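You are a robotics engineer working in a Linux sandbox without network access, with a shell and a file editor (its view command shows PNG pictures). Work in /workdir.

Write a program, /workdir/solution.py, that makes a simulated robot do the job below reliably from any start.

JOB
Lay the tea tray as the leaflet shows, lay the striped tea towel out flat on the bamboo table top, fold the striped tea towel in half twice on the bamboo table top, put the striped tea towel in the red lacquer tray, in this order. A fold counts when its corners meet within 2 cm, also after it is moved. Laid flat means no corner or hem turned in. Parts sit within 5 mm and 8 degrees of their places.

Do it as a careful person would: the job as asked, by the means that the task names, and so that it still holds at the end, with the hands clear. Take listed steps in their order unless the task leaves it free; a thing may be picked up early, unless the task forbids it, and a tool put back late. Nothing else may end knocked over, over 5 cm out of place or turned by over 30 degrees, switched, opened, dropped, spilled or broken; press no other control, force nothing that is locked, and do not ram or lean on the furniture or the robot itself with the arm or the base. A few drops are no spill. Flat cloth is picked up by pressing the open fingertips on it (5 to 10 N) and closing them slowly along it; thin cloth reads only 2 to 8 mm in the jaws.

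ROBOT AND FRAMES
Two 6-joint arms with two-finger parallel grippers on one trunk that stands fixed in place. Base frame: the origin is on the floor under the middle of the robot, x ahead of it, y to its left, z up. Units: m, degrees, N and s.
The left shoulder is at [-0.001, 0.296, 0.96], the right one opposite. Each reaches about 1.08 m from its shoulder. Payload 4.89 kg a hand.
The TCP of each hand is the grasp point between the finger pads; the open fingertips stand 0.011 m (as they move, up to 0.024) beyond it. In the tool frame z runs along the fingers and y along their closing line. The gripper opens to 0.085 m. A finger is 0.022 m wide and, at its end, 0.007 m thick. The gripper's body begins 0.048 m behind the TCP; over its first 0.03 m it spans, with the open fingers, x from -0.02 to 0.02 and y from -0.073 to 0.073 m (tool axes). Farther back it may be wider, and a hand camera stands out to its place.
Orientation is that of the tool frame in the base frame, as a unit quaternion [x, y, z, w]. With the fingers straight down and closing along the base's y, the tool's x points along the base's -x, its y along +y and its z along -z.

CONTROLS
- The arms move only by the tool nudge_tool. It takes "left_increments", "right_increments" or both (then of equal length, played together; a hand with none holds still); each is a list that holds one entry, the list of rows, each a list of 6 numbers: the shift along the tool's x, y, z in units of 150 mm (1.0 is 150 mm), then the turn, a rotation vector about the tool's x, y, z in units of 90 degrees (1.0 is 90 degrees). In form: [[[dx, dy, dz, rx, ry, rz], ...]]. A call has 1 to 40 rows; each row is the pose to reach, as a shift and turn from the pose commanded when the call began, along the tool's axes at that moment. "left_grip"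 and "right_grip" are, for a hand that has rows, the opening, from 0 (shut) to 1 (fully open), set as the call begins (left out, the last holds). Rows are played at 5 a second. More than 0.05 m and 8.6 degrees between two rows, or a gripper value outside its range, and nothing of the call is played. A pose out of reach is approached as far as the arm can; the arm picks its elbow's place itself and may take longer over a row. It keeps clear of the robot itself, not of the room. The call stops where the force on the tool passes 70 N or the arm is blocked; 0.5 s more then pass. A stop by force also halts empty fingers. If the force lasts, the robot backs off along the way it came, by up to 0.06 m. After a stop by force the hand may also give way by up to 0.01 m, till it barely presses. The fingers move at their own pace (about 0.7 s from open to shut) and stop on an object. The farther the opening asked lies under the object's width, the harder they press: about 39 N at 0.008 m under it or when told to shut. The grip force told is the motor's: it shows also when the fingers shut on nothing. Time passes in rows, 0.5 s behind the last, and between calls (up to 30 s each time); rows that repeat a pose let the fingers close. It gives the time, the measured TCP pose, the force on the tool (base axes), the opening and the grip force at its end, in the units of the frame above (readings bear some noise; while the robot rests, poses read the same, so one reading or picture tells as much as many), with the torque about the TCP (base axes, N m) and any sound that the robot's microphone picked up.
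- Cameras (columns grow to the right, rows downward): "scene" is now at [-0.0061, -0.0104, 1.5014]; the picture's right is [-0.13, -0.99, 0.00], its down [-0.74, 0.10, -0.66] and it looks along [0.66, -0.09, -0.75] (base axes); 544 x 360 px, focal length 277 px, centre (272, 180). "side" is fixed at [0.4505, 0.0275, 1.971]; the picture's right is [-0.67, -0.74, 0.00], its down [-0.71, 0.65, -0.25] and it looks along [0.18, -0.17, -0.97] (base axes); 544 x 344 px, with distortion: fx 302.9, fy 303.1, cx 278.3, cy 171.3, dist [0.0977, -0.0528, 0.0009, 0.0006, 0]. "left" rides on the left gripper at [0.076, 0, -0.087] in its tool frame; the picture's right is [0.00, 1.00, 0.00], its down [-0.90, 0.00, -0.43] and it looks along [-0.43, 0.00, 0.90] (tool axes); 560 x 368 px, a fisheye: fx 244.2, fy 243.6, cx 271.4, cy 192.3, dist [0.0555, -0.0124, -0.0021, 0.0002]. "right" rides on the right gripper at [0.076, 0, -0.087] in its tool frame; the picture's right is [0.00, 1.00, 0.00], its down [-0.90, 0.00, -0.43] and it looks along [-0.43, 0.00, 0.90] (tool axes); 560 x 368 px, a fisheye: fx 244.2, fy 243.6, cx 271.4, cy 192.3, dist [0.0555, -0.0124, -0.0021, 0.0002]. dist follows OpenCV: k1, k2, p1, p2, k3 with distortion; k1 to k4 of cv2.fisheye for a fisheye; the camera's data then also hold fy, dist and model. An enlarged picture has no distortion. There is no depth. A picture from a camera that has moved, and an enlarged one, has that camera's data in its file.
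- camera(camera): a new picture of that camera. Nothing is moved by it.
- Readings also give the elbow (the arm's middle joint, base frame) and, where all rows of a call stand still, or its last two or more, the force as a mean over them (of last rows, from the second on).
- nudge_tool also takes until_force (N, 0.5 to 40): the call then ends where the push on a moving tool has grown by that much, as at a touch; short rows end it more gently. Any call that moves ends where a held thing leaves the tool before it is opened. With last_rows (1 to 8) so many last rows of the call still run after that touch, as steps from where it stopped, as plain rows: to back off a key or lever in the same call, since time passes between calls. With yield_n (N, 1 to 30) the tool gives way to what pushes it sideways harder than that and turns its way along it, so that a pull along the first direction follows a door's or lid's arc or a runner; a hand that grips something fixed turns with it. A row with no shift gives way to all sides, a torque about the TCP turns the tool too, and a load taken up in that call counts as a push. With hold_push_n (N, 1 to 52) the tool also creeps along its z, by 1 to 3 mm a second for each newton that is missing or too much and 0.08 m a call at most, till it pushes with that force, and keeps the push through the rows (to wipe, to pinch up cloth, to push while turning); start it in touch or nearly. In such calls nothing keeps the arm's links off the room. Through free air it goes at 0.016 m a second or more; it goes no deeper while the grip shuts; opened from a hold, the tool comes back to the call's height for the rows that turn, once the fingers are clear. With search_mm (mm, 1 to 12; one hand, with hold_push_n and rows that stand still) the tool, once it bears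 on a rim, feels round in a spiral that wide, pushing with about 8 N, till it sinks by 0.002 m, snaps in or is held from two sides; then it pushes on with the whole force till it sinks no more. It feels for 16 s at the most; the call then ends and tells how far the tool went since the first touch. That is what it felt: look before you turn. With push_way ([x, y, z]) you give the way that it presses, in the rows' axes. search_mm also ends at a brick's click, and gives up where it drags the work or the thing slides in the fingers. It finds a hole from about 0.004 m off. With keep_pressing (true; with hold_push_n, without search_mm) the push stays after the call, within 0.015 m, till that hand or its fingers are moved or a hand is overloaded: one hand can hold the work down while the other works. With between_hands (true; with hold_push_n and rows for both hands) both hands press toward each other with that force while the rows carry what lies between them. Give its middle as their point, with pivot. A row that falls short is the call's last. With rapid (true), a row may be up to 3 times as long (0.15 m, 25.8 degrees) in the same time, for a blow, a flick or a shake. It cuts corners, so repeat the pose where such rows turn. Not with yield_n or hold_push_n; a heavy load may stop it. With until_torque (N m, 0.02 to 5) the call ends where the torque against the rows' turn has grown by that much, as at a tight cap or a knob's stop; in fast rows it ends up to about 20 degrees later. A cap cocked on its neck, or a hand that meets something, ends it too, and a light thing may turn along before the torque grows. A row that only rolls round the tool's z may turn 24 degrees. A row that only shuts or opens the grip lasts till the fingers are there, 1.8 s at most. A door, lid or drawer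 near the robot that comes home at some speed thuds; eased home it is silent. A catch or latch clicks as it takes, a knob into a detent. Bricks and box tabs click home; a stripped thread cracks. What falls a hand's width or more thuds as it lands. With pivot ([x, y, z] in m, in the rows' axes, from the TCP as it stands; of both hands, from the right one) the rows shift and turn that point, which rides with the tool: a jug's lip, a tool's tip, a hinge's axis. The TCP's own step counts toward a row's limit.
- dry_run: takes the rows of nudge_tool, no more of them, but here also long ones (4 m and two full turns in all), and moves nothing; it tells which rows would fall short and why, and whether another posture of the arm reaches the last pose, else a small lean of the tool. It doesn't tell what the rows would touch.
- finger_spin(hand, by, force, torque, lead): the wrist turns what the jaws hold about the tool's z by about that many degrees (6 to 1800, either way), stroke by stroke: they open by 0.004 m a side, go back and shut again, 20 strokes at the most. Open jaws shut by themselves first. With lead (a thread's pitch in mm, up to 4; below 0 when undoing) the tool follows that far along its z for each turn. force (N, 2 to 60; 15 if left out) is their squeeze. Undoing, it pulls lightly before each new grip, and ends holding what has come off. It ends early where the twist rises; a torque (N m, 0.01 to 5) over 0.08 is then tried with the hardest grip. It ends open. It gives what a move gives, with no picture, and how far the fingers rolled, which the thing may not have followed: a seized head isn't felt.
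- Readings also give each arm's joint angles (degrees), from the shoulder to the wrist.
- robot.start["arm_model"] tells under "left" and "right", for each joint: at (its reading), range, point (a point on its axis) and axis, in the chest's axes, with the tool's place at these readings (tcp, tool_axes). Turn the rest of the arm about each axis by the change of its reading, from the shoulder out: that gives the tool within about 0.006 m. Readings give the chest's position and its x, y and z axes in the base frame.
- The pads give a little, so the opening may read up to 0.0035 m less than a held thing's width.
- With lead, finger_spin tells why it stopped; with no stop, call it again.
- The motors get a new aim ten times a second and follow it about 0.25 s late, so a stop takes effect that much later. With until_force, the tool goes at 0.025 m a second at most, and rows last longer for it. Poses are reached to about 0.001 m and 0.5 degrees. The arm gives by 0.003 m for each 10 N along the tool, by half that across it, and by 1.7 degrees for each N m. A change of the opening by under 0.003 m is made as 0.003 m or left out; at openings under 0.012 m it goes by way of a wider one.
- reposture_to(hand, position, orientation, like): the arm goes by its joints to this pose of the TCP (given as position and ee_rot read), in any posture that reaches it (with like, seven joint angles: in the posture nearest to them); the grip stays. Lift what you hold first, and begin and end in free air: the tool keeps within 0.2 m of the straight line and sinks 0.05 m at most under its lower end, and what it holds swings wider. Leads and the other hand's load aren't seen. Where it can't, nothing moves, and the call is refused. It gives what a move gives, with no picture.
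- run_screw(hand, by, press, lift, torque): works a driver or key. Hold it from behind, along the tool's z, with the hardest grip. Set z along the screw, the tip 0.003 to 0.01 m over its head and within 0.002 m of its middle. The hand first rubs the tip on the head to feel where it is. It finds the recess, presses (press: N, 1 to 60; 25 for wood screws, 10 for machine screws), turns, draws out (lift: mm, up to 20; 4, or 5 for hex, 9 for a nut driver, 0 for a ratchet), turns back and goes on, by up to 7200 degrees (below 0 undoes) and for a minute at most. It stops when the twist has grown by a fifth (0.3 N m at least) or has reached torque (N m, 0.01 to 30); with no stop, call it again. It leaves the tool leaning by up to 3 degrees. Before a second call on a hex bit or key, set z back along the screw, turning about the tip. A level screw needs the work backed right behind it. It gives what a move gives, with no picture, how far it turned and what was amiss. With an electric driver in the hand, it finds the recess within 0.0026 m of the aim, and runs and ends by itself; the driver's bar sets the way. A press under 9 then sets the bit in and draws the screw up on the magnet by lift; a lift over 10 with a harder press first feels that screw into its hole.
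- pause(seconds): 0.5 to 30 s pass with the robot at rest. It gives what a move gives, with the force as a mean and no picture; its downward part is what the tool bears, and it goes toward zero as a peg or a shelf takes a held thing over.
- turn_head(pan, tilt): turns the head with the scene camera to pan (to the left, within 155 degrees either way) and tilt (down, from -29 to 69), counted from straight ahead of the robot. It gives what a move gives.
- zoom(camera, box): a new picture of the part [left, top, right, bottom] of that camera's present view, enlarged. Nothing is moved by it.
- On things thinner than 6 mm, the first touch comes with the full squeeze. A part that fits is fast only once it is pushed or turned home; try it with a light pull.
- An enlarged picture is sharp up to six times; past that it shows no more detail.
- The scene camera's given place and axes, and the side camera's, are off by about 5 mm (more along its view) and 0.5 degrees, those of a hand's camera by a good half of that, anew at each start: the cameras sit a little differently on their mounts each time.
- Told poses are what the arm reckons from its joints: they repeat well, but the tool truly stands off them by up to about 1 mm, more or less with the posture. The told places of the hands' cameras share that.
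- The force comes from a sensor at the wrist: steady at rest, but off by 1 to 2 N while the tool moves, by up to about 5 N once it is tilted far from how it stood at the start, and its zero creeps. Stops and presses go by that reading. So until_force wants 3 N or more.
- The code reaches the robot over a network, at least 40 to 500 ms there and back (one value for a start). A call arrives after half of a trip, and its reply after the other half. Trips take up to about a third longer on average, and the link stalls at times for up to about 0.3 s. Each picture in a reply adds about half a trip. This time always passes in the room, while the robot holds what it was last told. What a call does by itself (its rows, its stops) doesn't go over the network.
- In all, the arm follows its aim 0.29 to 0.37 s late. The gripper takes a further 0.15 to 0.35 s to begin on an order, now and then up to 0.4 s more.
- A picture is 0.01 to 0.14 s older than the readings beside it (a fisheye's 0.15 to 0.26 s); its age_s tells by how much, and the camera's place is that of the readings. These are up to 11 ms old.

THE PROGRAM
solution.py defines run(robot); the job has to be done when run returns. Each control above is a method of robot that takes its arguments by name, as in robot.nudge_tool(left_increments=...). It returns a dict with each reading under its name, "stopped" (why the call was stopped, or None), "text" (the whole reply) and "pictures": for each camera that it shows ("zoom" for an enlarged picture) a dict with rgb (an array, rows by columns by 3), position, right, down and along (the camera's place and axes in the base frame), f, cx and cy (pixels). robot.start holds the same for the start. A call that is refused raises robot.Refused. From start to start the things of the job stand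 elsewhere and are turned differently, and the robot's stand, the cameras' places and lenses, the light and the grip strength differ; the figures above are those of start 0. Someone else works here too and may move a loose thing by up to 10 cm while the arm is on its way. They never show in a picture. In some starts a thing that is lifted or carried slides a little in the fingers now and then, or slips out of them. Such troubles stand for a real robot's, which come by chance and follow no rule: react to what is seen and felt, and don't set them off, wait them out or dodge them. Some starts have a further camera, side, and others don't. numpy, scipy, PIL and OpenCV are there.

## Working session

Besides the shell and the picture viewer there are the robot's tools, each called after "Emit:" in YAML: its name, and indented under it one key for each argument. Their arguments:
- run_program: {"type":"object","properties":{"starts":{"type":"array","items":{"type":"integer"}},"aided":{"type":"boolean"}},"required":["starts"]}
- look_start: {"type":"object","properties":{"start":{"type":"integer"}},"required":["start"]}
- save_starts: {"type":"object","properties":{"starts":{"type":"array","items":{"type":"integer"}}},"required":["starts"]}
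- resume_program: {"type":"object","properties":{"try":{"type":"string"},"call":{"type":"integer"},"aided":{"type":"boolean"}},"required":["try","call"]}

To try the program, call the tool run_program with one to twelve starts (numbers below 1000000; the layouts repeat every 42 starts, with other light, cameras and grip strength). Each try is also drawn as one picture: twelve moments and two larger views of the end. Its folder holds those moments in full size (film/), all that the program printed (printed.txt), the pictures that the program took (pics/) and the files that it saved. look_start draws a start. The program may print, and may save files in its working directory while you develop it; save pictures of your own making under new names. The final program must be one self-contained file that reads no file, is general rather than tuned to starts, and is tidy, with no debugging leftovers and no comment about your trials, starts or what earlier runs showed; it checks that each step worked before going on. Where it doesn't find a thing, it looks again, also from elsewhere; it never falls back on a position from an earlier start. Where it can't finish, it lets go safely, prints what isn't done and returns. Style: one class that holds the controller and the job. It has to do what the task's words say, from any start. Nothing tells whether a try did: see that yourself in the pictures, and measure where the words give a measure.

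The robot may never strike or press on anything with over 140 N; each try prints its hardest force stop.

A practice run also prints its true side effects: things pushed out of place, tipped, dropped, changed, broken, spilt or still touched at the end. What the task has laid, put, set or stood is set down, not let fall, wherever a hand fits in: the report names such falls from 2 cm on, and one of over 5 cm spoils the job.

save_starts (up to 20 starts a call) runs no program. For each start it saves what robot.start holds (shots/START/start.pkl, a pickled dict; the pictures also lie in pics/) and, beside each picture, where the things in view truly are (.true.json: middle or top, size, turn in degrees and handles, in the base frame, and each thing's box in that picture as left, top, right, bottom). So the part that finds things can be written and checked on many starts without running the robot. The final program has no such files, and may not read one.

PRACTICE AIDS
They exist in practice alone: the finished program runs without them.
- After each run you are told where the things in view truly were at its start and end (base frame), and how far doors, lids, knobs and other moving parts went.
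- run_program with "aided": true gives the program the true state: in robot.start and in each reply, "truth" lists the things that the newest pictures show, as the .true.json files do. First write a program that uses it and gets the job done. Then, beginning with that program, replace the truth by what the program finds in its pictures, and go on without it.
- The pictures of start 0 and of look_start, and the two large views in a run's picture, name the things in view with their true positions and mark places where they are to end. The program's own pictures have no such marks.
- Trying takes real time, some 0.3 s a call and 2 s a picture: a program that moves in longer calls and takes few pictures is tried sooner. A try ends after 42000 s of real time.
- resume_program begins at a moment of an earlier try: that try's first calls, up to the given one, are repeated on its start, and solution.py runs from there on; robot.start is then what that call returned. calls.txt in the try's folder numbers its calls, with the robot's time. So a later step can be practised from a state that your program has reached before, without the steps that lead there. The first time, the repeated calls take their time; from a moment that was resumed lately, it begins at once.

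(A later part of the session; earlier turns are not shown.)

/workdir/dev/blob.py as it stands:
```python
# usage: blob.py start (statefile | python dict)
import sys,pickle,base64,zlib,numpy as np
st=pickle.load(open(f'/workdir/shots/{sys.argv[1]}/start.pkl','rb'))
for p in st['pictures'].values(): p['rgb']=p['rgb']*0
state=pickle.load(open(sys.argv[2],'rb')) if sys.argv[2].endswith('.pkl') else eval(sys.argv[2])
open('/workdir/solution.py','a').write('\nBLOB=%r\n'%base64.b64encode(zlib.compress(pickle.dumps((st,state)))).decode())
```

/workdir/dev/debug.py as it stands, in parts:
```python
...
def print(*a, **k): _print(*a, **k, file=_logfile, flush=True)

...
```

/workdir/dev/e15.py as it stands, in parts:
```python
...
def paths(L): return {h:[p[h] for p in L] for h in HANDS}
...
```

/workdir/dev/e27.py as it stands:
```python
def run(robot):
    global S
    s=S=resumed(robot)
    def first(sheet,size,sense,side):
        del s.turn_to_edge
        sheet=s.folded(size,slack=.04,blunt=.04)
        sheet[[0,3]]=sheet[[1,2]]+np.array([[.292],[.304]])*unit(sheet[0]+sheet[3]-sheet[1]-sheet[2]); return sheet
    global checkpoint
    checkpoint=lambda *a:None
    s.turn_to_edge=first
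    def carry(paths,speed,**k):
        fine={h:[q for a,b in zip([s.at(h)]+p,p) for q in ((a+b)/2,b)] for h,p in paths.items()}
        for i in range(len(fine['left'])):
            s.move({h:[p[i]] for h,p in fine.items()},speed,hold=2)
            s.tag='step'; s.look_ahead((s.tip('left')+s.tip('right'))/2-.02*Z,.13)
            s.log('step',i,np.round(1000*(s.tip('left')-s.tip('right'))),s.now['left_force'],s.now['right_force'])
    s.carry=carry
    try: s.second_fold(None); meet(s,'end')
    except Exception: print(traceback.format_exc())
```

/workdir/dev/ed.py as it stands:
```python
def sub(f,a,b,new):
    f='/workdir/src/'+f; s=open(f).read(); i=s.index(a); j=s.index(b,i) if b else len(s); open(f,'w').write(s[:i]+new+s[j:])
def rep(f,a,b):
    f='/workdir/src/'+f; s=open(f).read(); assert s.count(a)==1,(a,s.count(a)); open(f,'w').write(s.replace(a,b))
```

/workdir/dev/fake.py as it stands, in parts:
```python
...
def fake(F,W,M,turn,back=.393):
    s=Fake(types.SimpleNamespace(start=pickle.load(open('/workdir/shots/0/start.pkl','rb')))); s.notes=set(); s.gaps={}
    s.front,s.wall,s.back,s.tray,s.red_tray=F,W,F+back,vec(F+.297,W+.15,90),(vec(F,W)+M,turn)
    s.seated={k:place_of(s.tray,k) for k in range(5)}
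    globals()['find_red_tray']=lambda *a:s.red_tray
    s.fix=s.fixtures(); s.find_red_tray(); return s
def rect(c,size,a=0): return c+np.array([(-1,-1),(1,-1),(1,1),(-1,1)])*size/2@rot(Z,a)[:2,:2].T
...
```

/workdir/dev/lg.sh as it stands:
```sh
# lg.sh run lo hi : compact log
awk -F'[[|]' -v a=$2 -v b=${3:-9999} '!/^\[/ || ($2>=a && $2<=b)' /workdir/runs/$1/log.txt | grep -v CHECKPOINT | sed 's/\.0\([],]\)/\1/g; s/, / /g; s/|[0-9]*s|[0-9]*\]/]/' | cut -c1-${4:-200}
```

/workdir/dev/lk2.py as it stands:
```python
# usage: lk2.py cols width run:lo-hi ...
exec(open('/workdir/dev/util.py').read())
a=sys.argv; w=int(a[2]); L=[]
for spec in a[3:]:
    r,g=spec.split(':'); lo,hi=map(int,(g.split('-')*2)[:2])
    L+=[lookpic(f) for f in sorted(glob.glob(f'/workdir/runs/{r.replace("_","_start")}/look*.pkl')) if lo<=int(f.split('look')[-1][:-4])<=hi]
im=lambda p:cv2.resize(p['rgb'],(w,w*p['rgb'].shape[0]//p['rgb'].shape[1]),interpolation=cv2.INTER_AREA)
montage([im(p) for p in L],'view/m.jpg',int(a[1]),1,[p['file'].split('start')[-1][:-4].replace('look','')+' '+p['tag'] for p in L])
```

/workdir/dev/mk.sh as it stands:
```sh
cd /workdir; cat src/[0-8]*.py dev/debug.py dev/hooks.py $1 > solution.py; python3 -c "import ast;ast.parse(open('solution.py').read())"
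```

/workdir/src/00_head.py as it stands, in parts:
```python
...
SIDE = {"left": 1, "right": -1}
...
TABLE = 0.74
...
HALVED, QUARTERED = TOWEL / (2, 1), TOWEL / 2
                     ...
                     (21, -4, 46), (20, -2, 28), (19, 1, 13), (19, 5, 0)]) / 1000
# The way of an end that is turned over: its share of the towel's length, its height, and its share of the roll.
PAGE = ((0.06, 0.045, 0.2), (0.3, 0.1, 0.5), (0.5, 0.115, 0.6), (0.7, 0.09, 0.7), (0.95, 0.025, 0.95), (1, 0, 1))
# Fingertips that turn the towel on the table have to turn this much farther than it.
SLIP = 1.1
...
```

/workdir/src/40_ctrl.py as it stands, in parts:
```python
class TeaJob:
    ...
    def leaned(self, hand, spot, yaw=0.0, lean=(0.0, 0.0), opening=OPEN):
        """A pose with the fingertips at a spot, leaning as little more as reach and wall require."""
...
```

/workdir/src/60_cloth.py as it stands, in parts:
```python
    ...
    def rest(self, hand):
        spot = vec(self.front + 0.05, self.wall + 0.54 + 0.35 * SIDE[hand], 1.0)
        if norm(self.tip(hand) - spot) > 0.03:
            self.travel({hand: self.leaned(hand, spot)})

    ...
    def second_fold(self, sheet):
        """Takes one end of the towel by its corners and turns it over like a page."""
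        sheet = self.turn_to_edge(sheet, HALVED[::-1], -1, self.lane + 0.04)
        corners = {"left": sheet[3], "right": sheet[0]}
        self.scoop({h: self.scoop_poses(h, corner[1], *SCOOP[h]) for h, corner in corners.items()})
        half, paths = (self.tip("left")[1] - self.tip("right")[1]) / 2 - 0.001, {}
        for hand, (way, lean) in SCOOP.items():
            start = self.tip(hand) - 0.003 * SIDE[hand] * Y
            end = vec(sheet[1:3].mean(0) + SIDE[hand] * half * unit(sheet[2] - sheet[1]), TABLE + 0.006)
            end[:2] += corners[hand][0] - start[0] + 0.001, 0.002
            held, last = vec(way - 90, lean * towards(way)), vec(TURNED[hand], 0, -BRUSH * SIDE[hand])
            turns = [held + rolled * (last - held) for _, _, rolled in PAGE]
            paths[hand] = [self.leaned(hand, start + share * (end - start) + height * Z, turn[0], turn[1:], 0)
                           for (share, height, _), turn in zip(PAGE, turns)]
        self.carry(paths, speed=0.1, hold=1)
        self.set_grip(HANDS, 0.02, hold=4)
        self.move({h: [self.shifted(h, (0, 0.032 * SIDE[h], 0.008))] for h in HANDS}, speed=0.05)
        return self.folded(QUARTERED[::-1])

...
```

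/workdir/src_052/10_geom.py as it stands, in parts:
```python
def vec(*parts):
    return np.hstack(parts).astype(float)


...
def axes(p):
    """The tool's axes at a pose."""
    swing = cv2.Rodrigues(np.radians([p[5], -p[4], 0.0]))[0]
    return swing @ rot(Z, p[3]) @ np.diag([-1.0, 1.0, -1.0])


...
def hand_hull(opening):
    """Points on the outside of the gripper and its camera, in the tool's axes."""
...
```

View /workdir/view/m.jpg

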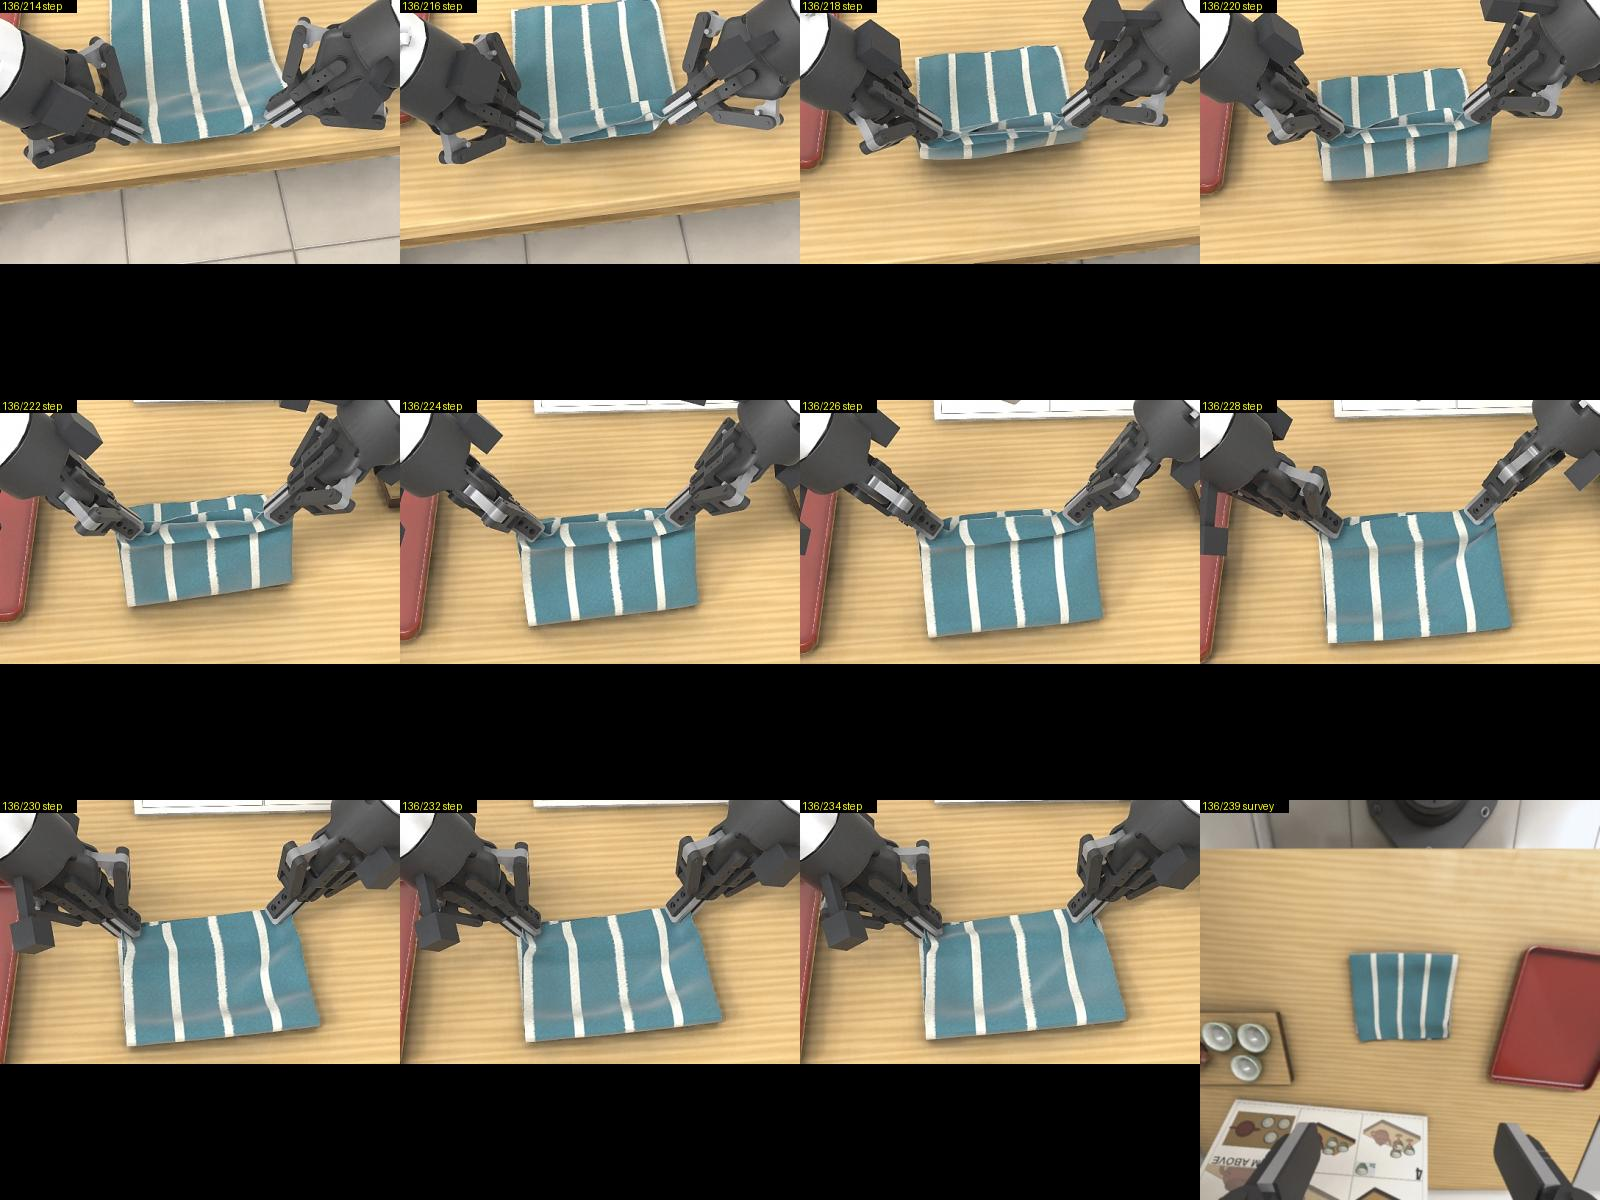

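```bash
cd /workdir; cat dev/ed.py; cat > dev/p_tmp.py <<'EOF'
exec(open('ed.py').read())
rep('00_head.py','''# The way of an end that is turned over: its share of the towel's length, its height, and its share of the roll.
PAGE = ((0.06, 0.045, 0.2), (0.3, 0.1, 0.5), (0.5, 0.115, 0.6), (0.7, 0.09, 0.7), (0.95, 0.025, 0.95), (1, 0, 1))
''','''# The way of an end that is turned over: its share of the towel's length, its height, its share of the roll,
# and how far each hand gives way to the other, since a taut hem throws a pleat.
PAGE = ((0.06, 0.045, 0.2, 0.005), (0.3, 0.1, 0.5, 0.01), (0.5, 0.115, 0.6, 0.01), (0.7, 0.09, 0.7, 0.009),
        (0.95, 0.025, 0.95, 0.003), (1, 0, 1, 0.001))
''')
rep('60_cloth.py','''            turns = [held + rolled * (last - held) for _, _, rolled in PAGE]
            paths[hand] = [self.leaned(hand, start + share * (end - start) + height * Z, turn[0], turn[1:], 0)
                           for (share, height, _), turn in zip(PAGE, turns)]
''','''            paths[hand] = [self.leaned(hand, start + share * (end - start) + (0, -SIDE[hand] * slack, height), yaw, lean, 0)
                           for share, height, rolled, slack in PAGE for yaw, *lean in [held + rolled * (last - held)]]
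''')
EOF
cp -r src src_059; cd dev; python3 p_tmp.py; cd ..; grep -n "def leaned" -A4 src/40_ctrl.py; sh dev/mk.sh dev/e27.py; python3 dev/blob.py 136 runs/059_start136/state197.pkl
```

```text
def sub(f,a,b,new):
    f='/workdir/src/'+f; s=open(f).read(); i=s.index(a); j=s.index(b,i) if b else len(s); open(f,'w').write(s[:i]+new+s[j:])
def rep(f,a,b):
    f='/workdir/src/'+f; s=open(f).read(); assert s.count(a)==1,(a,s.count(a)); open(f,'w').write(s.replace(a,b))
73:    def leaned(self, hand, spot, yaw=0.0, lean=(0.0, 0.0), opening=OPEN):
74-        """A pose with the fingertips at a spot, leaning as little more as reach and wall require."""
75-        outward = unit(spot[:2] - self.arm[hand]["point"][0][:2])
76-        more = [d * way for d in range(5, 61, 5) for way in (outward, -Y[:2], unit(outward - Y[:2]), -outward)]
77-        for extra in [np.zeros(2)] + more:
```

Emit:
resume_program:
  try: "059_start136"
  call: 197
  aided: true

```text
start 136: the program ran to its end; ended at 511 s after 42 calls; force stops 0; side effects: none; picture: runs/062_start136/film.png
truly, at the start (base frame, m): clay teapot middle [0.588, -0.505, 0.767], turned -95.0 degrees; teapot lid middle [0.584, -0.177, 0.754], turned 152.0 degrees; small tea cup middle [0.484, -0.36, 0.756], turned -58.0 degrees; small tea cup middle [0.478, -0.531, 0.756], turned -94.0 degrees; small tea cup middle [0.648, -0.265, 0.756], turned -70.0 degrees; striped tea towel middle [0.736, -0.092, 0.759], its own corners [[0.753, 0.025, 0.741], [0.695, -0.087, 0.741], [0.733, -0.199, 0.741], [0.859, -0.025, 0.741]], 26% lying open; towel tray top [0.689, 0.199, 0.744], turned -96.0 degrees; red lacquer tray middle [0.689, 0.199, 0.749], turned -96.0 degrees
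truly, at the end (base frame, m): clay teapot middle [0.734, -0.495, 0.785], turned -90.0 degrees; teapot lid middle [0.735, -0.496, 0.82], turned 152.0 degrees; small tea cup middle [0.7, -0.418, 0.774], turned -58.0 degrees; small tea cup middle [0.702, -0.357, 0.774], turned -64.0 degrees; small tea cup middle [0.759, -0.386, 0.774], turned -71.0 degrees; striped tea towel middle [0.641, -0.097, 0.745], its own corners [[0.714, -0.012, 0.741], [0.71, -0.015, 0.743], [0.71, -0.012, 0.744], [0.707, -0.017, 0.746]], 25% lying open; bamboo table top top [0.784, -0.12, 0.74], turned -90.0 degrees; towel tray top [0.689, 0.199, 0.744], turned -96.0 degrees; red lacquer tray middle [0.689, 0.199, 0.749], turned -96.0 degrees
```

```bash
cd /workdir; sh dev/lg.sh 062_start136 0 999 220 | grep -v "push\|tips"; python3 dev/lk2.py 4 400 062_136:213-240; python3 -c "
from PIL import Image
im=Image.open('/workdir/view/m.jpg'); im.resize((1200,900)).save('/workdir/view/m.jpg')"
```

```text
[200] TOWEL check1 [[281 578 1] [276 574 3] [-20 588 1] [-14 586 0]] 0.52 0.751 [0.0851 0.0851]
[200] SHEET True ([285 176 301 177] 0.0178 [7 4 2 5]) area 0.984
[210] TOWEL faces [[281 578 1] [276 574 3] [-18 584 20] [-13 582 16]] 0.51 0.762 [0.0025 0.0025]
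[212] step 0 [ -0. 130.  -0.] [0 -1.8 1.6] [1 3.5 -1.3]
[214] step 1 [  0. 119.  -1.] [0.5 0.2 1.8] [1.1 1.9 -1.4]
[216] step 2 [  0. 114.   0.] [-0.1 -0.4 1] [0.6 2.7 -1.6]
[218] step 3 [ -0. 109.  -1.] [-0.2 -0.3 2.2] [0.4 2 -1.2]
[220] step 4 [  1. 111.   1.] [0.8 -1.1 2] [0.4 2.7 -1.5]
[222] step 5 [  1. 109.  -0.] [0 -0.8 2.1] [0.5 2.4 -1.8]
[224] step 6 [  0. 112.   1.] [-0.2 -1.8 1.7] [1.1 2.9 -1.4]
[226] step 7 [  1. 113.   0.] [0.1 -1.5 1.9] [1.1 3.3 -0.6]
[228] step 8 [  1. 121.  -1.] [-0.6 -0.6 1.5] [1 2.7 -0.6]
[230] step 9 [  1. 126.  -1.] [0.6 -2.4 1.9] [0.5 3.3 -0.8]
[232] step 10 [  2. 127.  -0.] [0.5 -3.6 2.9] [1.2 5.2 -1.4]
[234] step 11 [  0. 129.  -1.] [-1.4 -6.1 4.8] [1.4 6.8 -0.4]
[239] TOWEL check2 [[281 575 1] [277 572 3] [277 575 4] [274 570 6]] 0.25 0.764 [0.0203 0.0851]
[239] SHEET True ([149 178 145 181] 0.0021 [4 4 3 0]) area 1.014
[239] MEET end [5 5 10 3 5 6]
```

View /workdir/view/m.jpg

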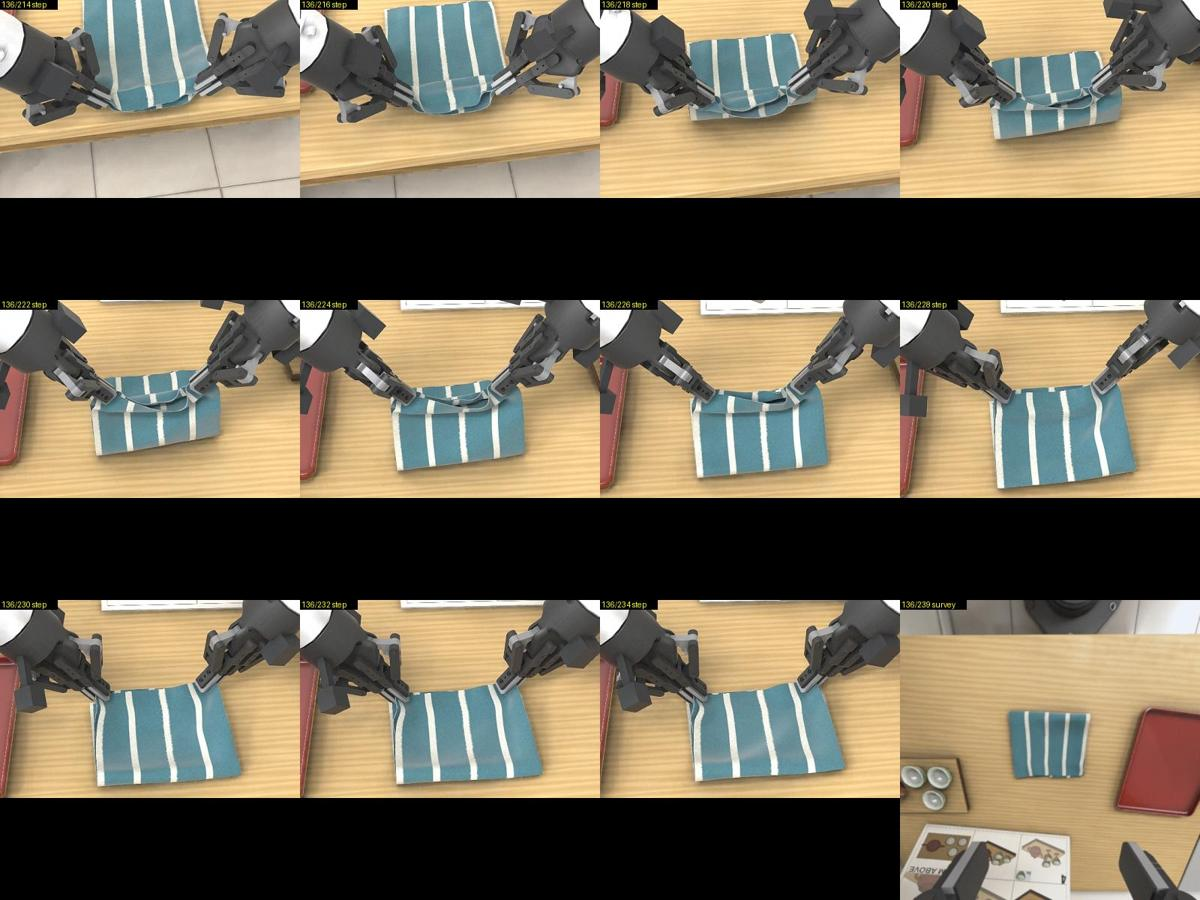

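```bash
cd /workdir; cat > dev/p_tmp.py <<'EOF'
exec(open('ed.py').read())
sub('00_head.py','PAGE = (','# Fingertips that turn','''PAGE = ((0.06, 0.045, 0.2, 0.005), (0.3, 0.1, 0.55, 0.009), (0.5, 0.115, 0.75, 0.008), (0.7, 0.09, 0.9, 0.005),
        (0.95, 0.025, 1, 0.002), (1, 0, 1, 0.001))
''')
EOF
cd dev; python3 p_tmp.py; cat t32.py; python3 t32.py | cut -c1-100; cd ..; sh dev/mk.sh dev/e27.py; python3 dev/blob.py 136 runs/059_start136/state197.pkl
```

```text
from fake import *
import fake as K
def two(a):
    s=fake(*a); F=s.front; c=rect(vec(F+.198,s.lane),TOWEL); out=None
    look=lambda:s.look_down(vec(F+.2,s.lane+.03),.47,.31); s.survey=look
    nxt=iter([rect(vec(F+.12,s.lane),HALVED),rect(vec(F+.17,s.lane+.04),HALVED[::-1]),rect(vec(F+.128,s.lane+.04),HALVED[::-1]),rect(vec(F+.2,s.lane+.04),QUARTERED[::-1]),rect(vec(F+.17,s.lane),QUARTERED),rect(vec(F+.068,s.lane),QUARTERED)])
    s.folded=lambda *a,**k:(look(),next(nxt))[1]; look()
    last=iter([rect(s.red_tray[0]-(.03,.03),QUARTERED[::-1],a[3]),rect(s.red_tray[0],QUARTERED[::-1],a[3])])
    K.towel_view=lambda *a,**k:1; K.lies_as=lambda *a,**k:next(last)
    ends=[]; so=s.slip_off
    s.slip_off=lambda h,by:(ends.append(s.at('left')[3:].round().tolist()),so(h,by))
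    try:
        for k in range(4): s.stroke_out(c,k,.012); look()
        s.put_in_tray(s.second_fold(s.first_fold(c)))
    except RuntimeError as e: out=traceback.format_exc()[-400:]
    return a,out,s.notes,s.gaps,ends[-1:]
if __name__=='__main__':
    import multiprocessing as mp
    for r in mp.Pool(2).imap(two,[(.335,-.585,(.15,.765),0),(.535,-.69,(.3,.76),-19),(.335,-.69,(.23,.76),-24),(.535,-.585,(.15,.79),-5),(.38,-.585,(.31,.8),18),(.38,-.64,(.14,.75),2),(.485,-.64,(.3,.76),-3),(.535,-.635,(.3,.8),18)]): print(str(r).replace('np.float64','').replace('.0,',',').replace('.0]',']'))
((0.335, -0.585, (0.15, 0.765), 0), None, set(), {('room', 'right', 'second_fold', 'scoop'): (0.004)
((0.535, -0.69, (0.3, 0.76), -19), None, set(), {('room', 'right', 'second_fold', 'scoop'): (0.002),
((0.335, -0.69, (0.23, 0.76), -24), None, set(), {('room', 'right', 'second_fold', 'scoop'): (0.004)
((0.535, -0.585, (0.15, 0.79), -5), None, set(), {('room', 'right', 'second_fold', 'scoop'): (0.002)
((0.38, -0.585, (0.31, 0.8), 18), None, set(), {('room', 'right', 'second_fold', 'scoop'): (0.002), 
((0.38, -0.64, (0.14, 0.75), 2), None, set(), {('room', 'right', 'second_fold', 'scoop'): (0.002), (
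((0.485, -0.64, (0.3, 0.76), -3), None, set(), {('room', 'right', 'second_fold', 'scoop'): (0.002), 
((0.535, -0.635, (0.3, 0.8), 18), None, set(), {('room', 'right', 'second_fold', 'scoop'): (0.002), 
```

Emit:
resume_program:
  try: "059_start136"
  call: 197
  aided: true

```text
start 136: the program ran to its end; ended at 510 s after 42 calls; force stops 0; side effects: none; picture: runs/063_start136/film.png
truly, at the start (base frame, m): clay teapot middle [0.588, -0.505, 0.767], turned -95.0 degrees; teapot lid middle [0.584, -0.177, 0.754], turned 152.0 degrees; small tea cup middle [0.484, -0.36, 0.756], turned -58.0 degrees; small tea cup middle [0.478, -0.531, 0.756], turned -94.0 degrees; small tea cup middle [0.648, -0.265, 0.756], turned -70.0 degrees; striped tea towel middle [0.736, -0.092, 0.759], its own corners [[0.753, 0.025, 0.741], [0.695, -0.087, 0.741], [0.733, -0.199, 0.741], [0.859, -0.025, 0.741]], 26% lying open; towel tray top [0.689, 0.199, 0.744], turned -96.0 degrees; red lacquer tray middle [0.689, 0.199, 0.749], turned -96.0 degrees
truly, at the end (base frame, m): clay teapot middle [0.734, -0.495, 0.785], turned -90.0 degrees; teapot lid middle [0.735, -0.496, 0.82], turned 152.0 degrees; small tea cup middle [0.7, -0.418, 0.774], turned -58.0 degrees; small tea cup middle [0.702, -0.357, 0.774], turned -64.0 degrees; small tea cup middle [0.759, -0.386, 0.774], turned -71.0 degrees; striped tea towel middle [0.651, -0.081, 0.745], its own corners [[0.712, 0.009, 0.741], [0.708, 0.005, 0.743], [0.704, 0.008, 0.749], [0.707, 0.003, 0.747]], 25% lying open; bamboo table top top [0.784, -0.12, 0.74], turned -90.0 degrees; towel tray top [0.689, 0.199, 0.744], turned -96.0 degrees; red lacquer tray middle [0.689, 0.199, 0.749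], turned -96.0 degrees
```

```bash
cd /workdir; sh dev/lg.sh 063_start136 0 999 220 | grep -v "push\|tips"; python3 dev/lk2.py 4 400 063_136:213-240; python3 -c "
from PIL import Image
im=Image.open('/workdir/view/m.jpg'); im.resize((1200,900)).save('/workdir/view/m.jpg')"
```

```text
[200] TOWEL check1 [[281 578 1] [276 574 3] [-20 588 1] [-14 586 0]] 0.52 0.751 [0.0851 0.0851]
[200] SHEET True ([285 176 301 177] 0.0178 [7 4 2 5]) area 0.984
[210] TOWEL faces [[281 578 1] [276 574 3] [-18 583 20] [-14 582 16]] 0.51 0.762 [0.0025 0.0025]
[212] step 0 [  0. 129.  -0.] [-0.1 -0.9 2.2] [0.8 3.3 -2]
[214] step 1 [  0. 119.   0.] [-0.4 -0.1 1.4] [0.9 1.8 -1.1]
[216] step 2 [ -0. 116.   1.] [-0.3 -1.5 2] [0.8 3.8 -1.7]
[218] step 3 [  1. 111.  -0.] [0 0 2.1] [1 2.1 -1.5]
[220] step 4 [ -0. 113.   0.] [-0.2 -0.5 2.1] [0.7 2.1 -1.3]
[222] step 5 [  0. 115.   1.] [-0.2 -0.4 1.9] [0.5 2 -1.7]
[224] step 6 [  1. 118.  -1.] [0 -0.7 1.6] [1.1 2.1 -0.9]
[226] step 7 [  1. 120.  -0.] [-0.1 -0.4 1.7] [1.1 1.8 -1.2]
[228] step 8 [  1. 124.  -1.] [0 -1.8 1.9] [1.2 4.4 -1.1]
[230] step 9 [  0. 128.  -1.] [0.1 -3.9 1.7] [0.8 5.4 -0.8]
[232] step 10 [  2. 128.   0.] [-0.7 -5.3 2.5] [1.6 6.6 -0.8]
[234] step 11 [  1. 130.  -0.] [-1.7 -5.8 6.3] [0.6 7.2 -0.1]
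[239] TOWEL check2 [[279 596 1] [275 592 3] [271 595 9] [274 590 7]] 0.25 0.76 [0.0203 0.0851]
[239] SHEET True ([139 178 146 179] 0.0028 [2 5 3 4]) area 0.978
[239] MEET end [6 11 10 8 5 6]
```

View /workdir/view/m.jpg

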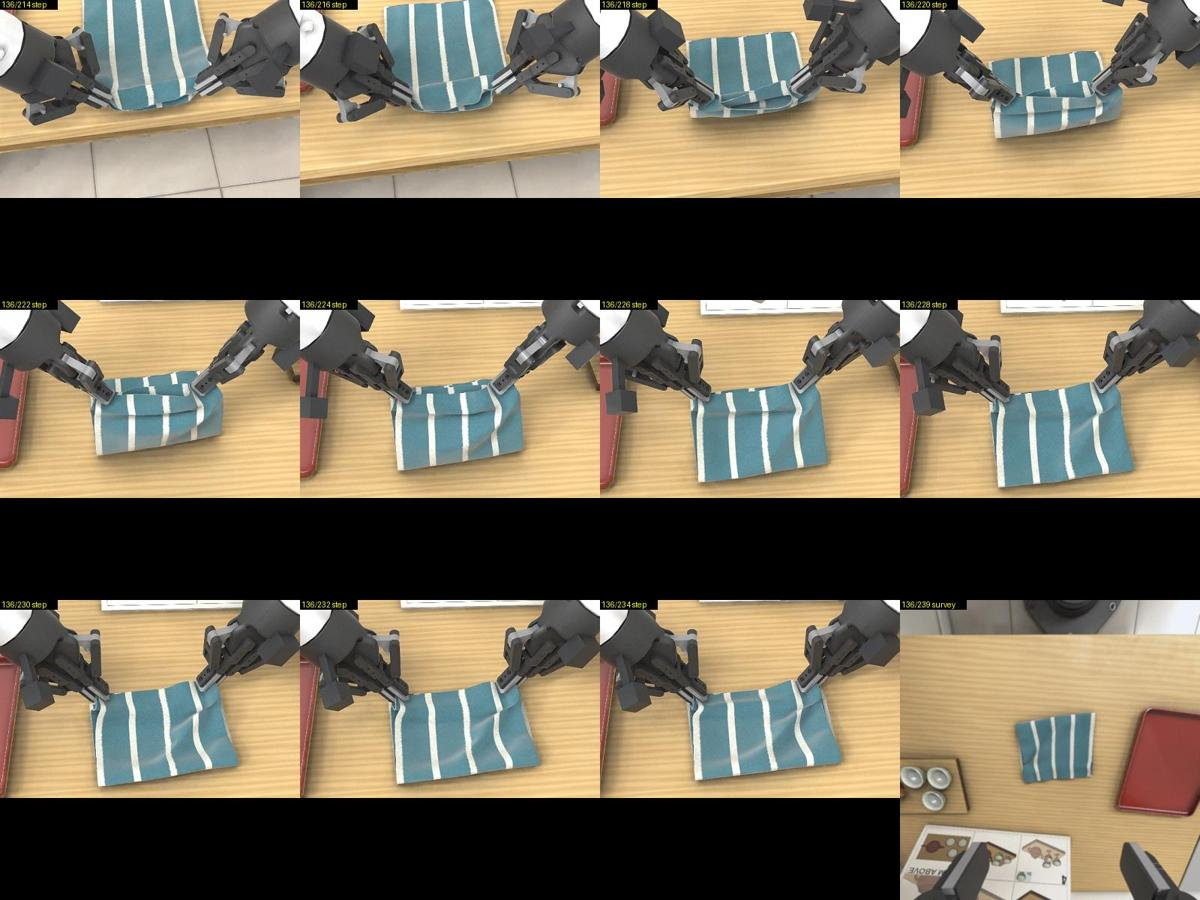

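```bash
cd /workdir; cat > dev/p_tmp.py <<'EOF'
exec(open('ed.py').read())
sub('00_head.py','# The way of an end that is turned over','# Fingertips that turn','''# The way of an end that is turned over: its share of the towel's length, its height, its share of the roll,
# how far each hand gives way to the other and how much more it leans, since a taut or twisted hem throws a pleat.
PAGE = ((0.06, 0.045, 0.1, 0.003, 12), (0.3, 0.1, 0.4, 0.007, 25), (0.5, 0.115, 0.55, 0.007, 27), (0.7, 0.09, 0.7, 0.006, 25),
        (0.95, 0.025, 0.95, 0.003, 5), (1, 0, 1, 0.001, 0))
''')
rep('60_cloth.py','''                           for share, height, rolled, slack in PAGE for yaw, *lean in [held + rolled * (last - held)]]
''','''                           for share, height, rolled, slack, flatter in PAGE
                           for yaw, *lean in [held + rolled * (last - held) - flatter * SIDE[hand] * Z]]
''')
EOF
cd dev; python3 p_tmp.py; cat fake.py; cat > t60.py <<'EOF'
from fake import *
import fake as K
def two(a):
    s=fake(*a); F=s.front; out=[]
    s.turn_to_edge=lambda *a,**k:rect(vec(F+.124,s.lane+.04),HALVED[::-1])
    s.folded=lambda *a,**k:None
    c=s.carry
    def carry(paths,**k):
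        for h,p in paths.items():
            out.append((h[0],[q[3:].round().astype(int).tolist() for q in p],'low',round(1000*min((q[:3]+hand_hull(0)@axes(q).T)[:,2].min()-TABLE for q in p[:-2]))))
        c(paths,**k)
    s.carry=carry; s.rest('left'); s.rest('right')
    try: s.second_fold(None)
    except RuntimeError as e: out.append(e)
    return a[:2],out,s.notes
for a in [(.335,-.585,(.15,.765),0),(.535,-.69,(.3,.76),-19),(.335,-.69,(.23,.76),-24),(.535,-.585,(.15,.79),-5),(.43,-.64,(.14,.75),2)]: print(str(two(a)).replace(', ',' '))
EOF
python3 t60.py
```

```text
exec(open('/workdir/dev/util.py').read())
exec(compile(''.join(open(f).read() for f in sorted(glob.glob('/workdir/src/[4-8]*.py'))),'job','exec'))
import types,traceback
class Fake(TeaJob):
    def play(s,rows,grip=None,**o):
        s.now=dict(s.now); who=[f.name for f in traceback.extract_stack() if f.filename=='job'][:2]
        for k in list(range(0,len(next(iter(rows.values()))),3))+[-1]:
            for h,P in rows.items():
                j=s.posture(h,P[k])
                if j is None:
                    j=s.joints(h)
                    s.notes.add((h,*who,str((P[k]-vec(s.front,s.lane,TABLE,0,0,0)).round(2).tolist())))
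                J=np.array(s.now[h+'_joint angles']); J[s.arm[h]['keep']]=j
                s.now.update({h+'_position':P[k][:3],h+'_ee_rot':Rotation.from_matrix(axes(P[k])).as_quat(),h+'_joint angles':J})
                if grip is not None: s.now[h+'_gripper_width']=max(grip,.003)
            B=[np.vstack([arm_balls(s.arm[h],s.joints(h)),np.c_[s.frame(h)[0]+hand_hull(s.opening(h))@s.frame(h)[1].T,np.zeros(len(hand_hull(0)))]]) for h in HANDS]
            for h,b in zip(HANDS,B):
                m,t=s.red_tray; over=(np.abs((b[:,:2]-m)@rot(Z,t)[:2,:2])<RED_TRAY/2+.003).all(1); b=b[norm(b[:,:3]-s.tip(h))>.0]
                far=norm(b[:,:3]-s.tip(h))>.06; top=np.maximum(TABLE+.018*over,map_height(s.fix,b[:,:3]))
                c=(np.hypot(np.maximum(s.front-b[:,0],0),np.maximum(b[:,2]-top,0))-b[:,3])[far].min()
                w=forward(s.arm[h],s.joints(h))[2][4]
                if w[0]<.25 and w[2]<.865: s.gaps[('body',h,*who)]=min(round(w[2],3),s.gaps.get(('body',h,*who),1))
                w=s.wall_room(h,s.at(h),s.opening(h))
                if w is not None and w<.012: s.gaps[('wall',h,*who)]=min(round(w,3),s.gaps.get(('wall',h,*who),1))
                if c<.015: s.gaps[('room',h,*who)]=min(round(c,3),s.gaps.get(('room',h,*who),1))
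            g=(norm(B[0][:,None,:3]-B[1][None,:,:3])-B[0][:,3:]-B[1][:,3]).min()
            if g<.012: s.gaps[tuple(who)]=min(round(g,3),s.gaps.get(tuple(who),1))
    def look(s,*a): return None
def fake(F,W,M,turn,back=.393):
    s=Fake(types.SimpleNamespace(start=pickle.load(open('/workdir/shots/0/start.pkl','rb')))); s.notes=set(); s.gaps={}
    s.front,s.wall,s.back,s.tray,s.red_tray=F,W,F+back,vec(F+.297,W+.15,90),(vec(F,W)+M,turn)
    s.seated={k:place_of(s.tray,k) for k in range(5)}
    globals()['find_red_tray']=lambda *a:s.red_tray
    s.fix=s.fixtures(); s.find_red_tray(); return s
def rect(c,size,a=0): return c+np.array([(-1,-1),(1,-1),(1,1),(-1,1)])*size/2@rot(Z,a)[:2,:2].T
def one(a):
    s=fake(*a); F=s.front; c=rect(vec(F+.198,s.lane),TOWEL); out=[]
    def t(name,f):
        try: r=f(); return r
        except RuntimeError as e: out.append((name,str(e)))
    for w,idx in ((-X,(3,0)),(X,(2,1))):
        ends={h:(c[i],-SIDE[h]*Y[:2],-w[:2]) for h,i in zip(HANDS,idx)}
        y=t('edge',lambda:s.take_edge(ends)); out.append([s.at(h)[3:].round().tolist() for h in HANDS])
        if y: t('lay',lambda:(s.lay_flat if w[0]<0 else s.draw_over_edge)(y))
        t('look',lambda:s.look_down(vec(F+.2,s.lane+.03),.47,.31))
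    s.take_edge({h:(c[i],-SIDE[h]*Y[:2],X[:2]) for h,i in zip(HANDS,(3,0))}); t('doubled',s.lay_doubled)
    for k in range(4): t('stroke',lambda:s.stroke_out(c,k)); out.append(s.at('left' if k>1 else 'right')[3:].round().tolist())
    nxt=iter([rect(vec(F+.195,s.lane+.045),TOWEL/(1,2)),rect(vec(F+.18,s.lane+.02),TOWEL/2),rect(s.red_tray[0]-.235*towards(a[3]+90),TOWEL[::-1]/2,a[3])])
    s.folded=lambda size:(s.look_down(vec(F+.2,s.lane+.03),.47,.31),next(nxt))[1]
    s.look_down(vec(F+.2,s.lane+.03),.47,.31)
    globals()['towel_view']=globals()['lies_as']=lambda *a:1
    t('fold',lambda:s.put_in_tray(s.fold_across(s.fold_lengthwise(c))))
    for h in HANDS: s.rest(h)
    return a,out,s.notes,s.gaps
if __name__=='__main__':
    import multiprocessing as mp
    A=[(F,W,M,t) for F,W in ((.335,-.585),(.535,-.69)) for M,t in (((.31,.8),-5),((.23,.76),-24))]
    for r in mp.Pool(2).imap(one,A): print(str(r).replace('np.float64','').replace('.0,',',').replace('.0]',']'))
((0.335 -0.585) [('l' [[-159 3 -51] [-108 2 -63] [-82 1 -64] [-56 1 -61] [-14 0 -40] [-5 0 -35]] 'low' 50) ('r' [[-19 -1 52] [-67 1 66] [-91 1 66] [-115 1 63] [-155 0 40] [-163 0 35]] 'low' 50)] set())
((0.535 -0.69) [('l' [[-159 3 -51] [-108 2 -63] [-82 1 -64] [-56 1 -61] [-14 0 -40] [-5 0 -35]] 'low' 50) ('r' [[-19 2 56] [-67 1 66] [-91 1 66] [-115 1 63] [-155 0 40] [-163 0 35]] 'low' 50)] set())
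((0.335 -0.69) [('l' [[-159 3 -51] [-108 2 -63] [-82 1 -64] [-56 1 -61] [-14 0 -40] [-5 0 -35]] 'low' 50) ('r' [[-19 2 56] [-67 1 66] [-91 1 66] [-115 1 63] [-155 0 40] [-163 0 35]] 'low' 50)] set())
((0.535 -0.585) [('l' [[-159 3 -51] [-108 2 -63] [-82 1 -64] [-56 1 -61] [-14 0 -40] [-5 0 -35]] 'low' 50) ('r' [[-19 2 56] [-67 1 66] [-91 1 66] [-115 1 63] [-155 0 40] [-163 0 35]] 'low' 50)] set())
((0.43 -0.64) [('l' [[-159 3 -51] [-108 2 -63] [-82 1 -64] [-56 1 -61] [-14 0 -40] [-5 0 -35]] 'low' 50) ('r' [[-19 2 56] [-67 1 66] [-91 1 66] [-115 1 63] [-155 0 40] [-163 0 35]] 'low' 50)] set())
```

```bash
cd /workdir; sh dev/mk.sh dev/e27.py; python3 dev/blob.py 136 runs/059_start136/state197.pkl
```

```text
(no output)
```

Emit:
resume_program:
  try: "059_start136"
  call: 197
  aided: true

```text
start 136: the program ran to its end; ended at 510 s after 42 calls; force stops 0; side effects: none; picture: runs/064_start136/film.png
truly, at the start (base frame, m): clay teapot middle [0.588, -0.505, 0.767], turned -95.0 degrees; teapot lid middle [0.584, -0.177, 0.754], turned 152.0 degrees; small tea cup middle [0.484, -0.36, 0.756], turned -58.0 degrees; small tea cup middle [0.478, -0.531, 0.756], turned -94.0 degrees; small tea cup middle [0.648, -0.265, 0.756], turned -70.0 degrees; striped tea towel middle [0.736, -0.092, 0.759], its own corners [[0.753, 0.025, 0.741], [0.695, -0.087, 0.741], [0.733, -0.199, 0.741], [0.859, -0.025, 0.741]], 26% lying open; towel tray top [0.689, 0.199, 0.744], turned -96.0 degrees; red lacquer tray middle [0.689, 0.199, 0.749], turned -96.0 degrees
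truly, at the end (base frame, m): clay teapot middle [0.734, -0.495, 0.785], turned -90.0 degrees; teapot lid middle [0.735, -0.496, 0.82], turned 152.0 degrees; small tea cup middle [0.7, -0.418, 0.774], turned -58.0 degrees; small tea cup middle [0.702, -0.357, 0.774], turned -64.0 degrees; small tea cup middle [0.759, -0.386, 0.774], turned -71.0 degrees; striped tea towel middle [0.642, -0.096, 0.744], its own corners [[0.719, -0.014, 0.741], [0.715, -0.017, 0.743], [0.712, -0.015, 0.744], [0.71, -0.017, 0.746]], 26% lying open; bamboo table top top [0.784, -0.12, 0.74], turned -90.0 degrees; towel tray top [0.689, 0.199, 0.744], turned -96.0 degrees; red lacquer tray middle [0.689, 0.199, 0.749], turned -96.0 degrees
```

```bash
cd /workdir; sh dev/lg.sh 064_start136 0 999 220 | grep -v "push\|tips"; python3 dev/lk2.py 4 400 064_136:213-240; python3 -c "
from PIL import Image
im=Image.open('/workdir/view/m.jpg'); im.resize((1200,900)).save('/workdir/view/m.jpg')"
```

```text
[200] TOWEL check1 [[281 578 1] [276 574 3] [-20 588 1] [-14 586 0]] 0.52 0.751 [0.0851 0.0851]
[200] SHEET True ([285 176 301 177] 0.0178 [7 4 2 5]) area 0.984
[210] TOWEL faces [[281 578 1] [276 574 3] [-18 584 20] [-13 582 16]] 0.51 0.762 [0.0025 0.0025]
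[212] step 0 [  1. 131.   0.] [0.5 0.1 2.1] [1.4 2.4 -0.9]
[214] step 1 [  0. 124.   0.] [0 0.7 2.4] [0.8 2.4 -0.7]
[216] step 2 [  1. 118.   1.] [0 -0.6 2.2] [0.8 2.6 -0.8]
[218] step 3 [ -0. 116.  -0.] [0.5 0.3 2.8] [1 2.4 -1.5]
[220] step 4 [  1. 115.   1.] [0.4 0.2 2.7] [0.6 2.9 -1]
[222] step 5 [ -0. 117.  -0.] [-0.6 0.2 2.4] [1.1 2.7 -1.3]
[224] step 6 [  1. 118.   2.] [0.1 -0.3 3.2] [1 3 -1.5]
[226] step 7 [  1. 119.   1.] [0.5 0.6 2.7] [1.1 2.9 -1.1]
[228] step 8 [  0. 122.  -1.] [-0.3 0 2.6] [1.3 2.7 -1.4]
[230] step 9 [  1. 125.  -1.] [0.6 -2 1.5] [1 4.2 -0.9]
[232] step 10 [ -0. 126.  -0.] [0 -4.4 1.9] [1.2 6.3 -0.3]
[234] step 11 [  2. 129.   0.] [-0.6 -7.6 4.9] [1 7.9 0]
[239] TOWEL check2 [[286 573 1] [282 570 3] [279 572 4] [277 570 6]] 0.26 0.76 [0.0203 0.0851]
[239] SHEET True ([148 177 147 181] 0.0011 [3 2 1 2]) area 1.018
[239] MEET end [5 8 11 4 6 3]
```

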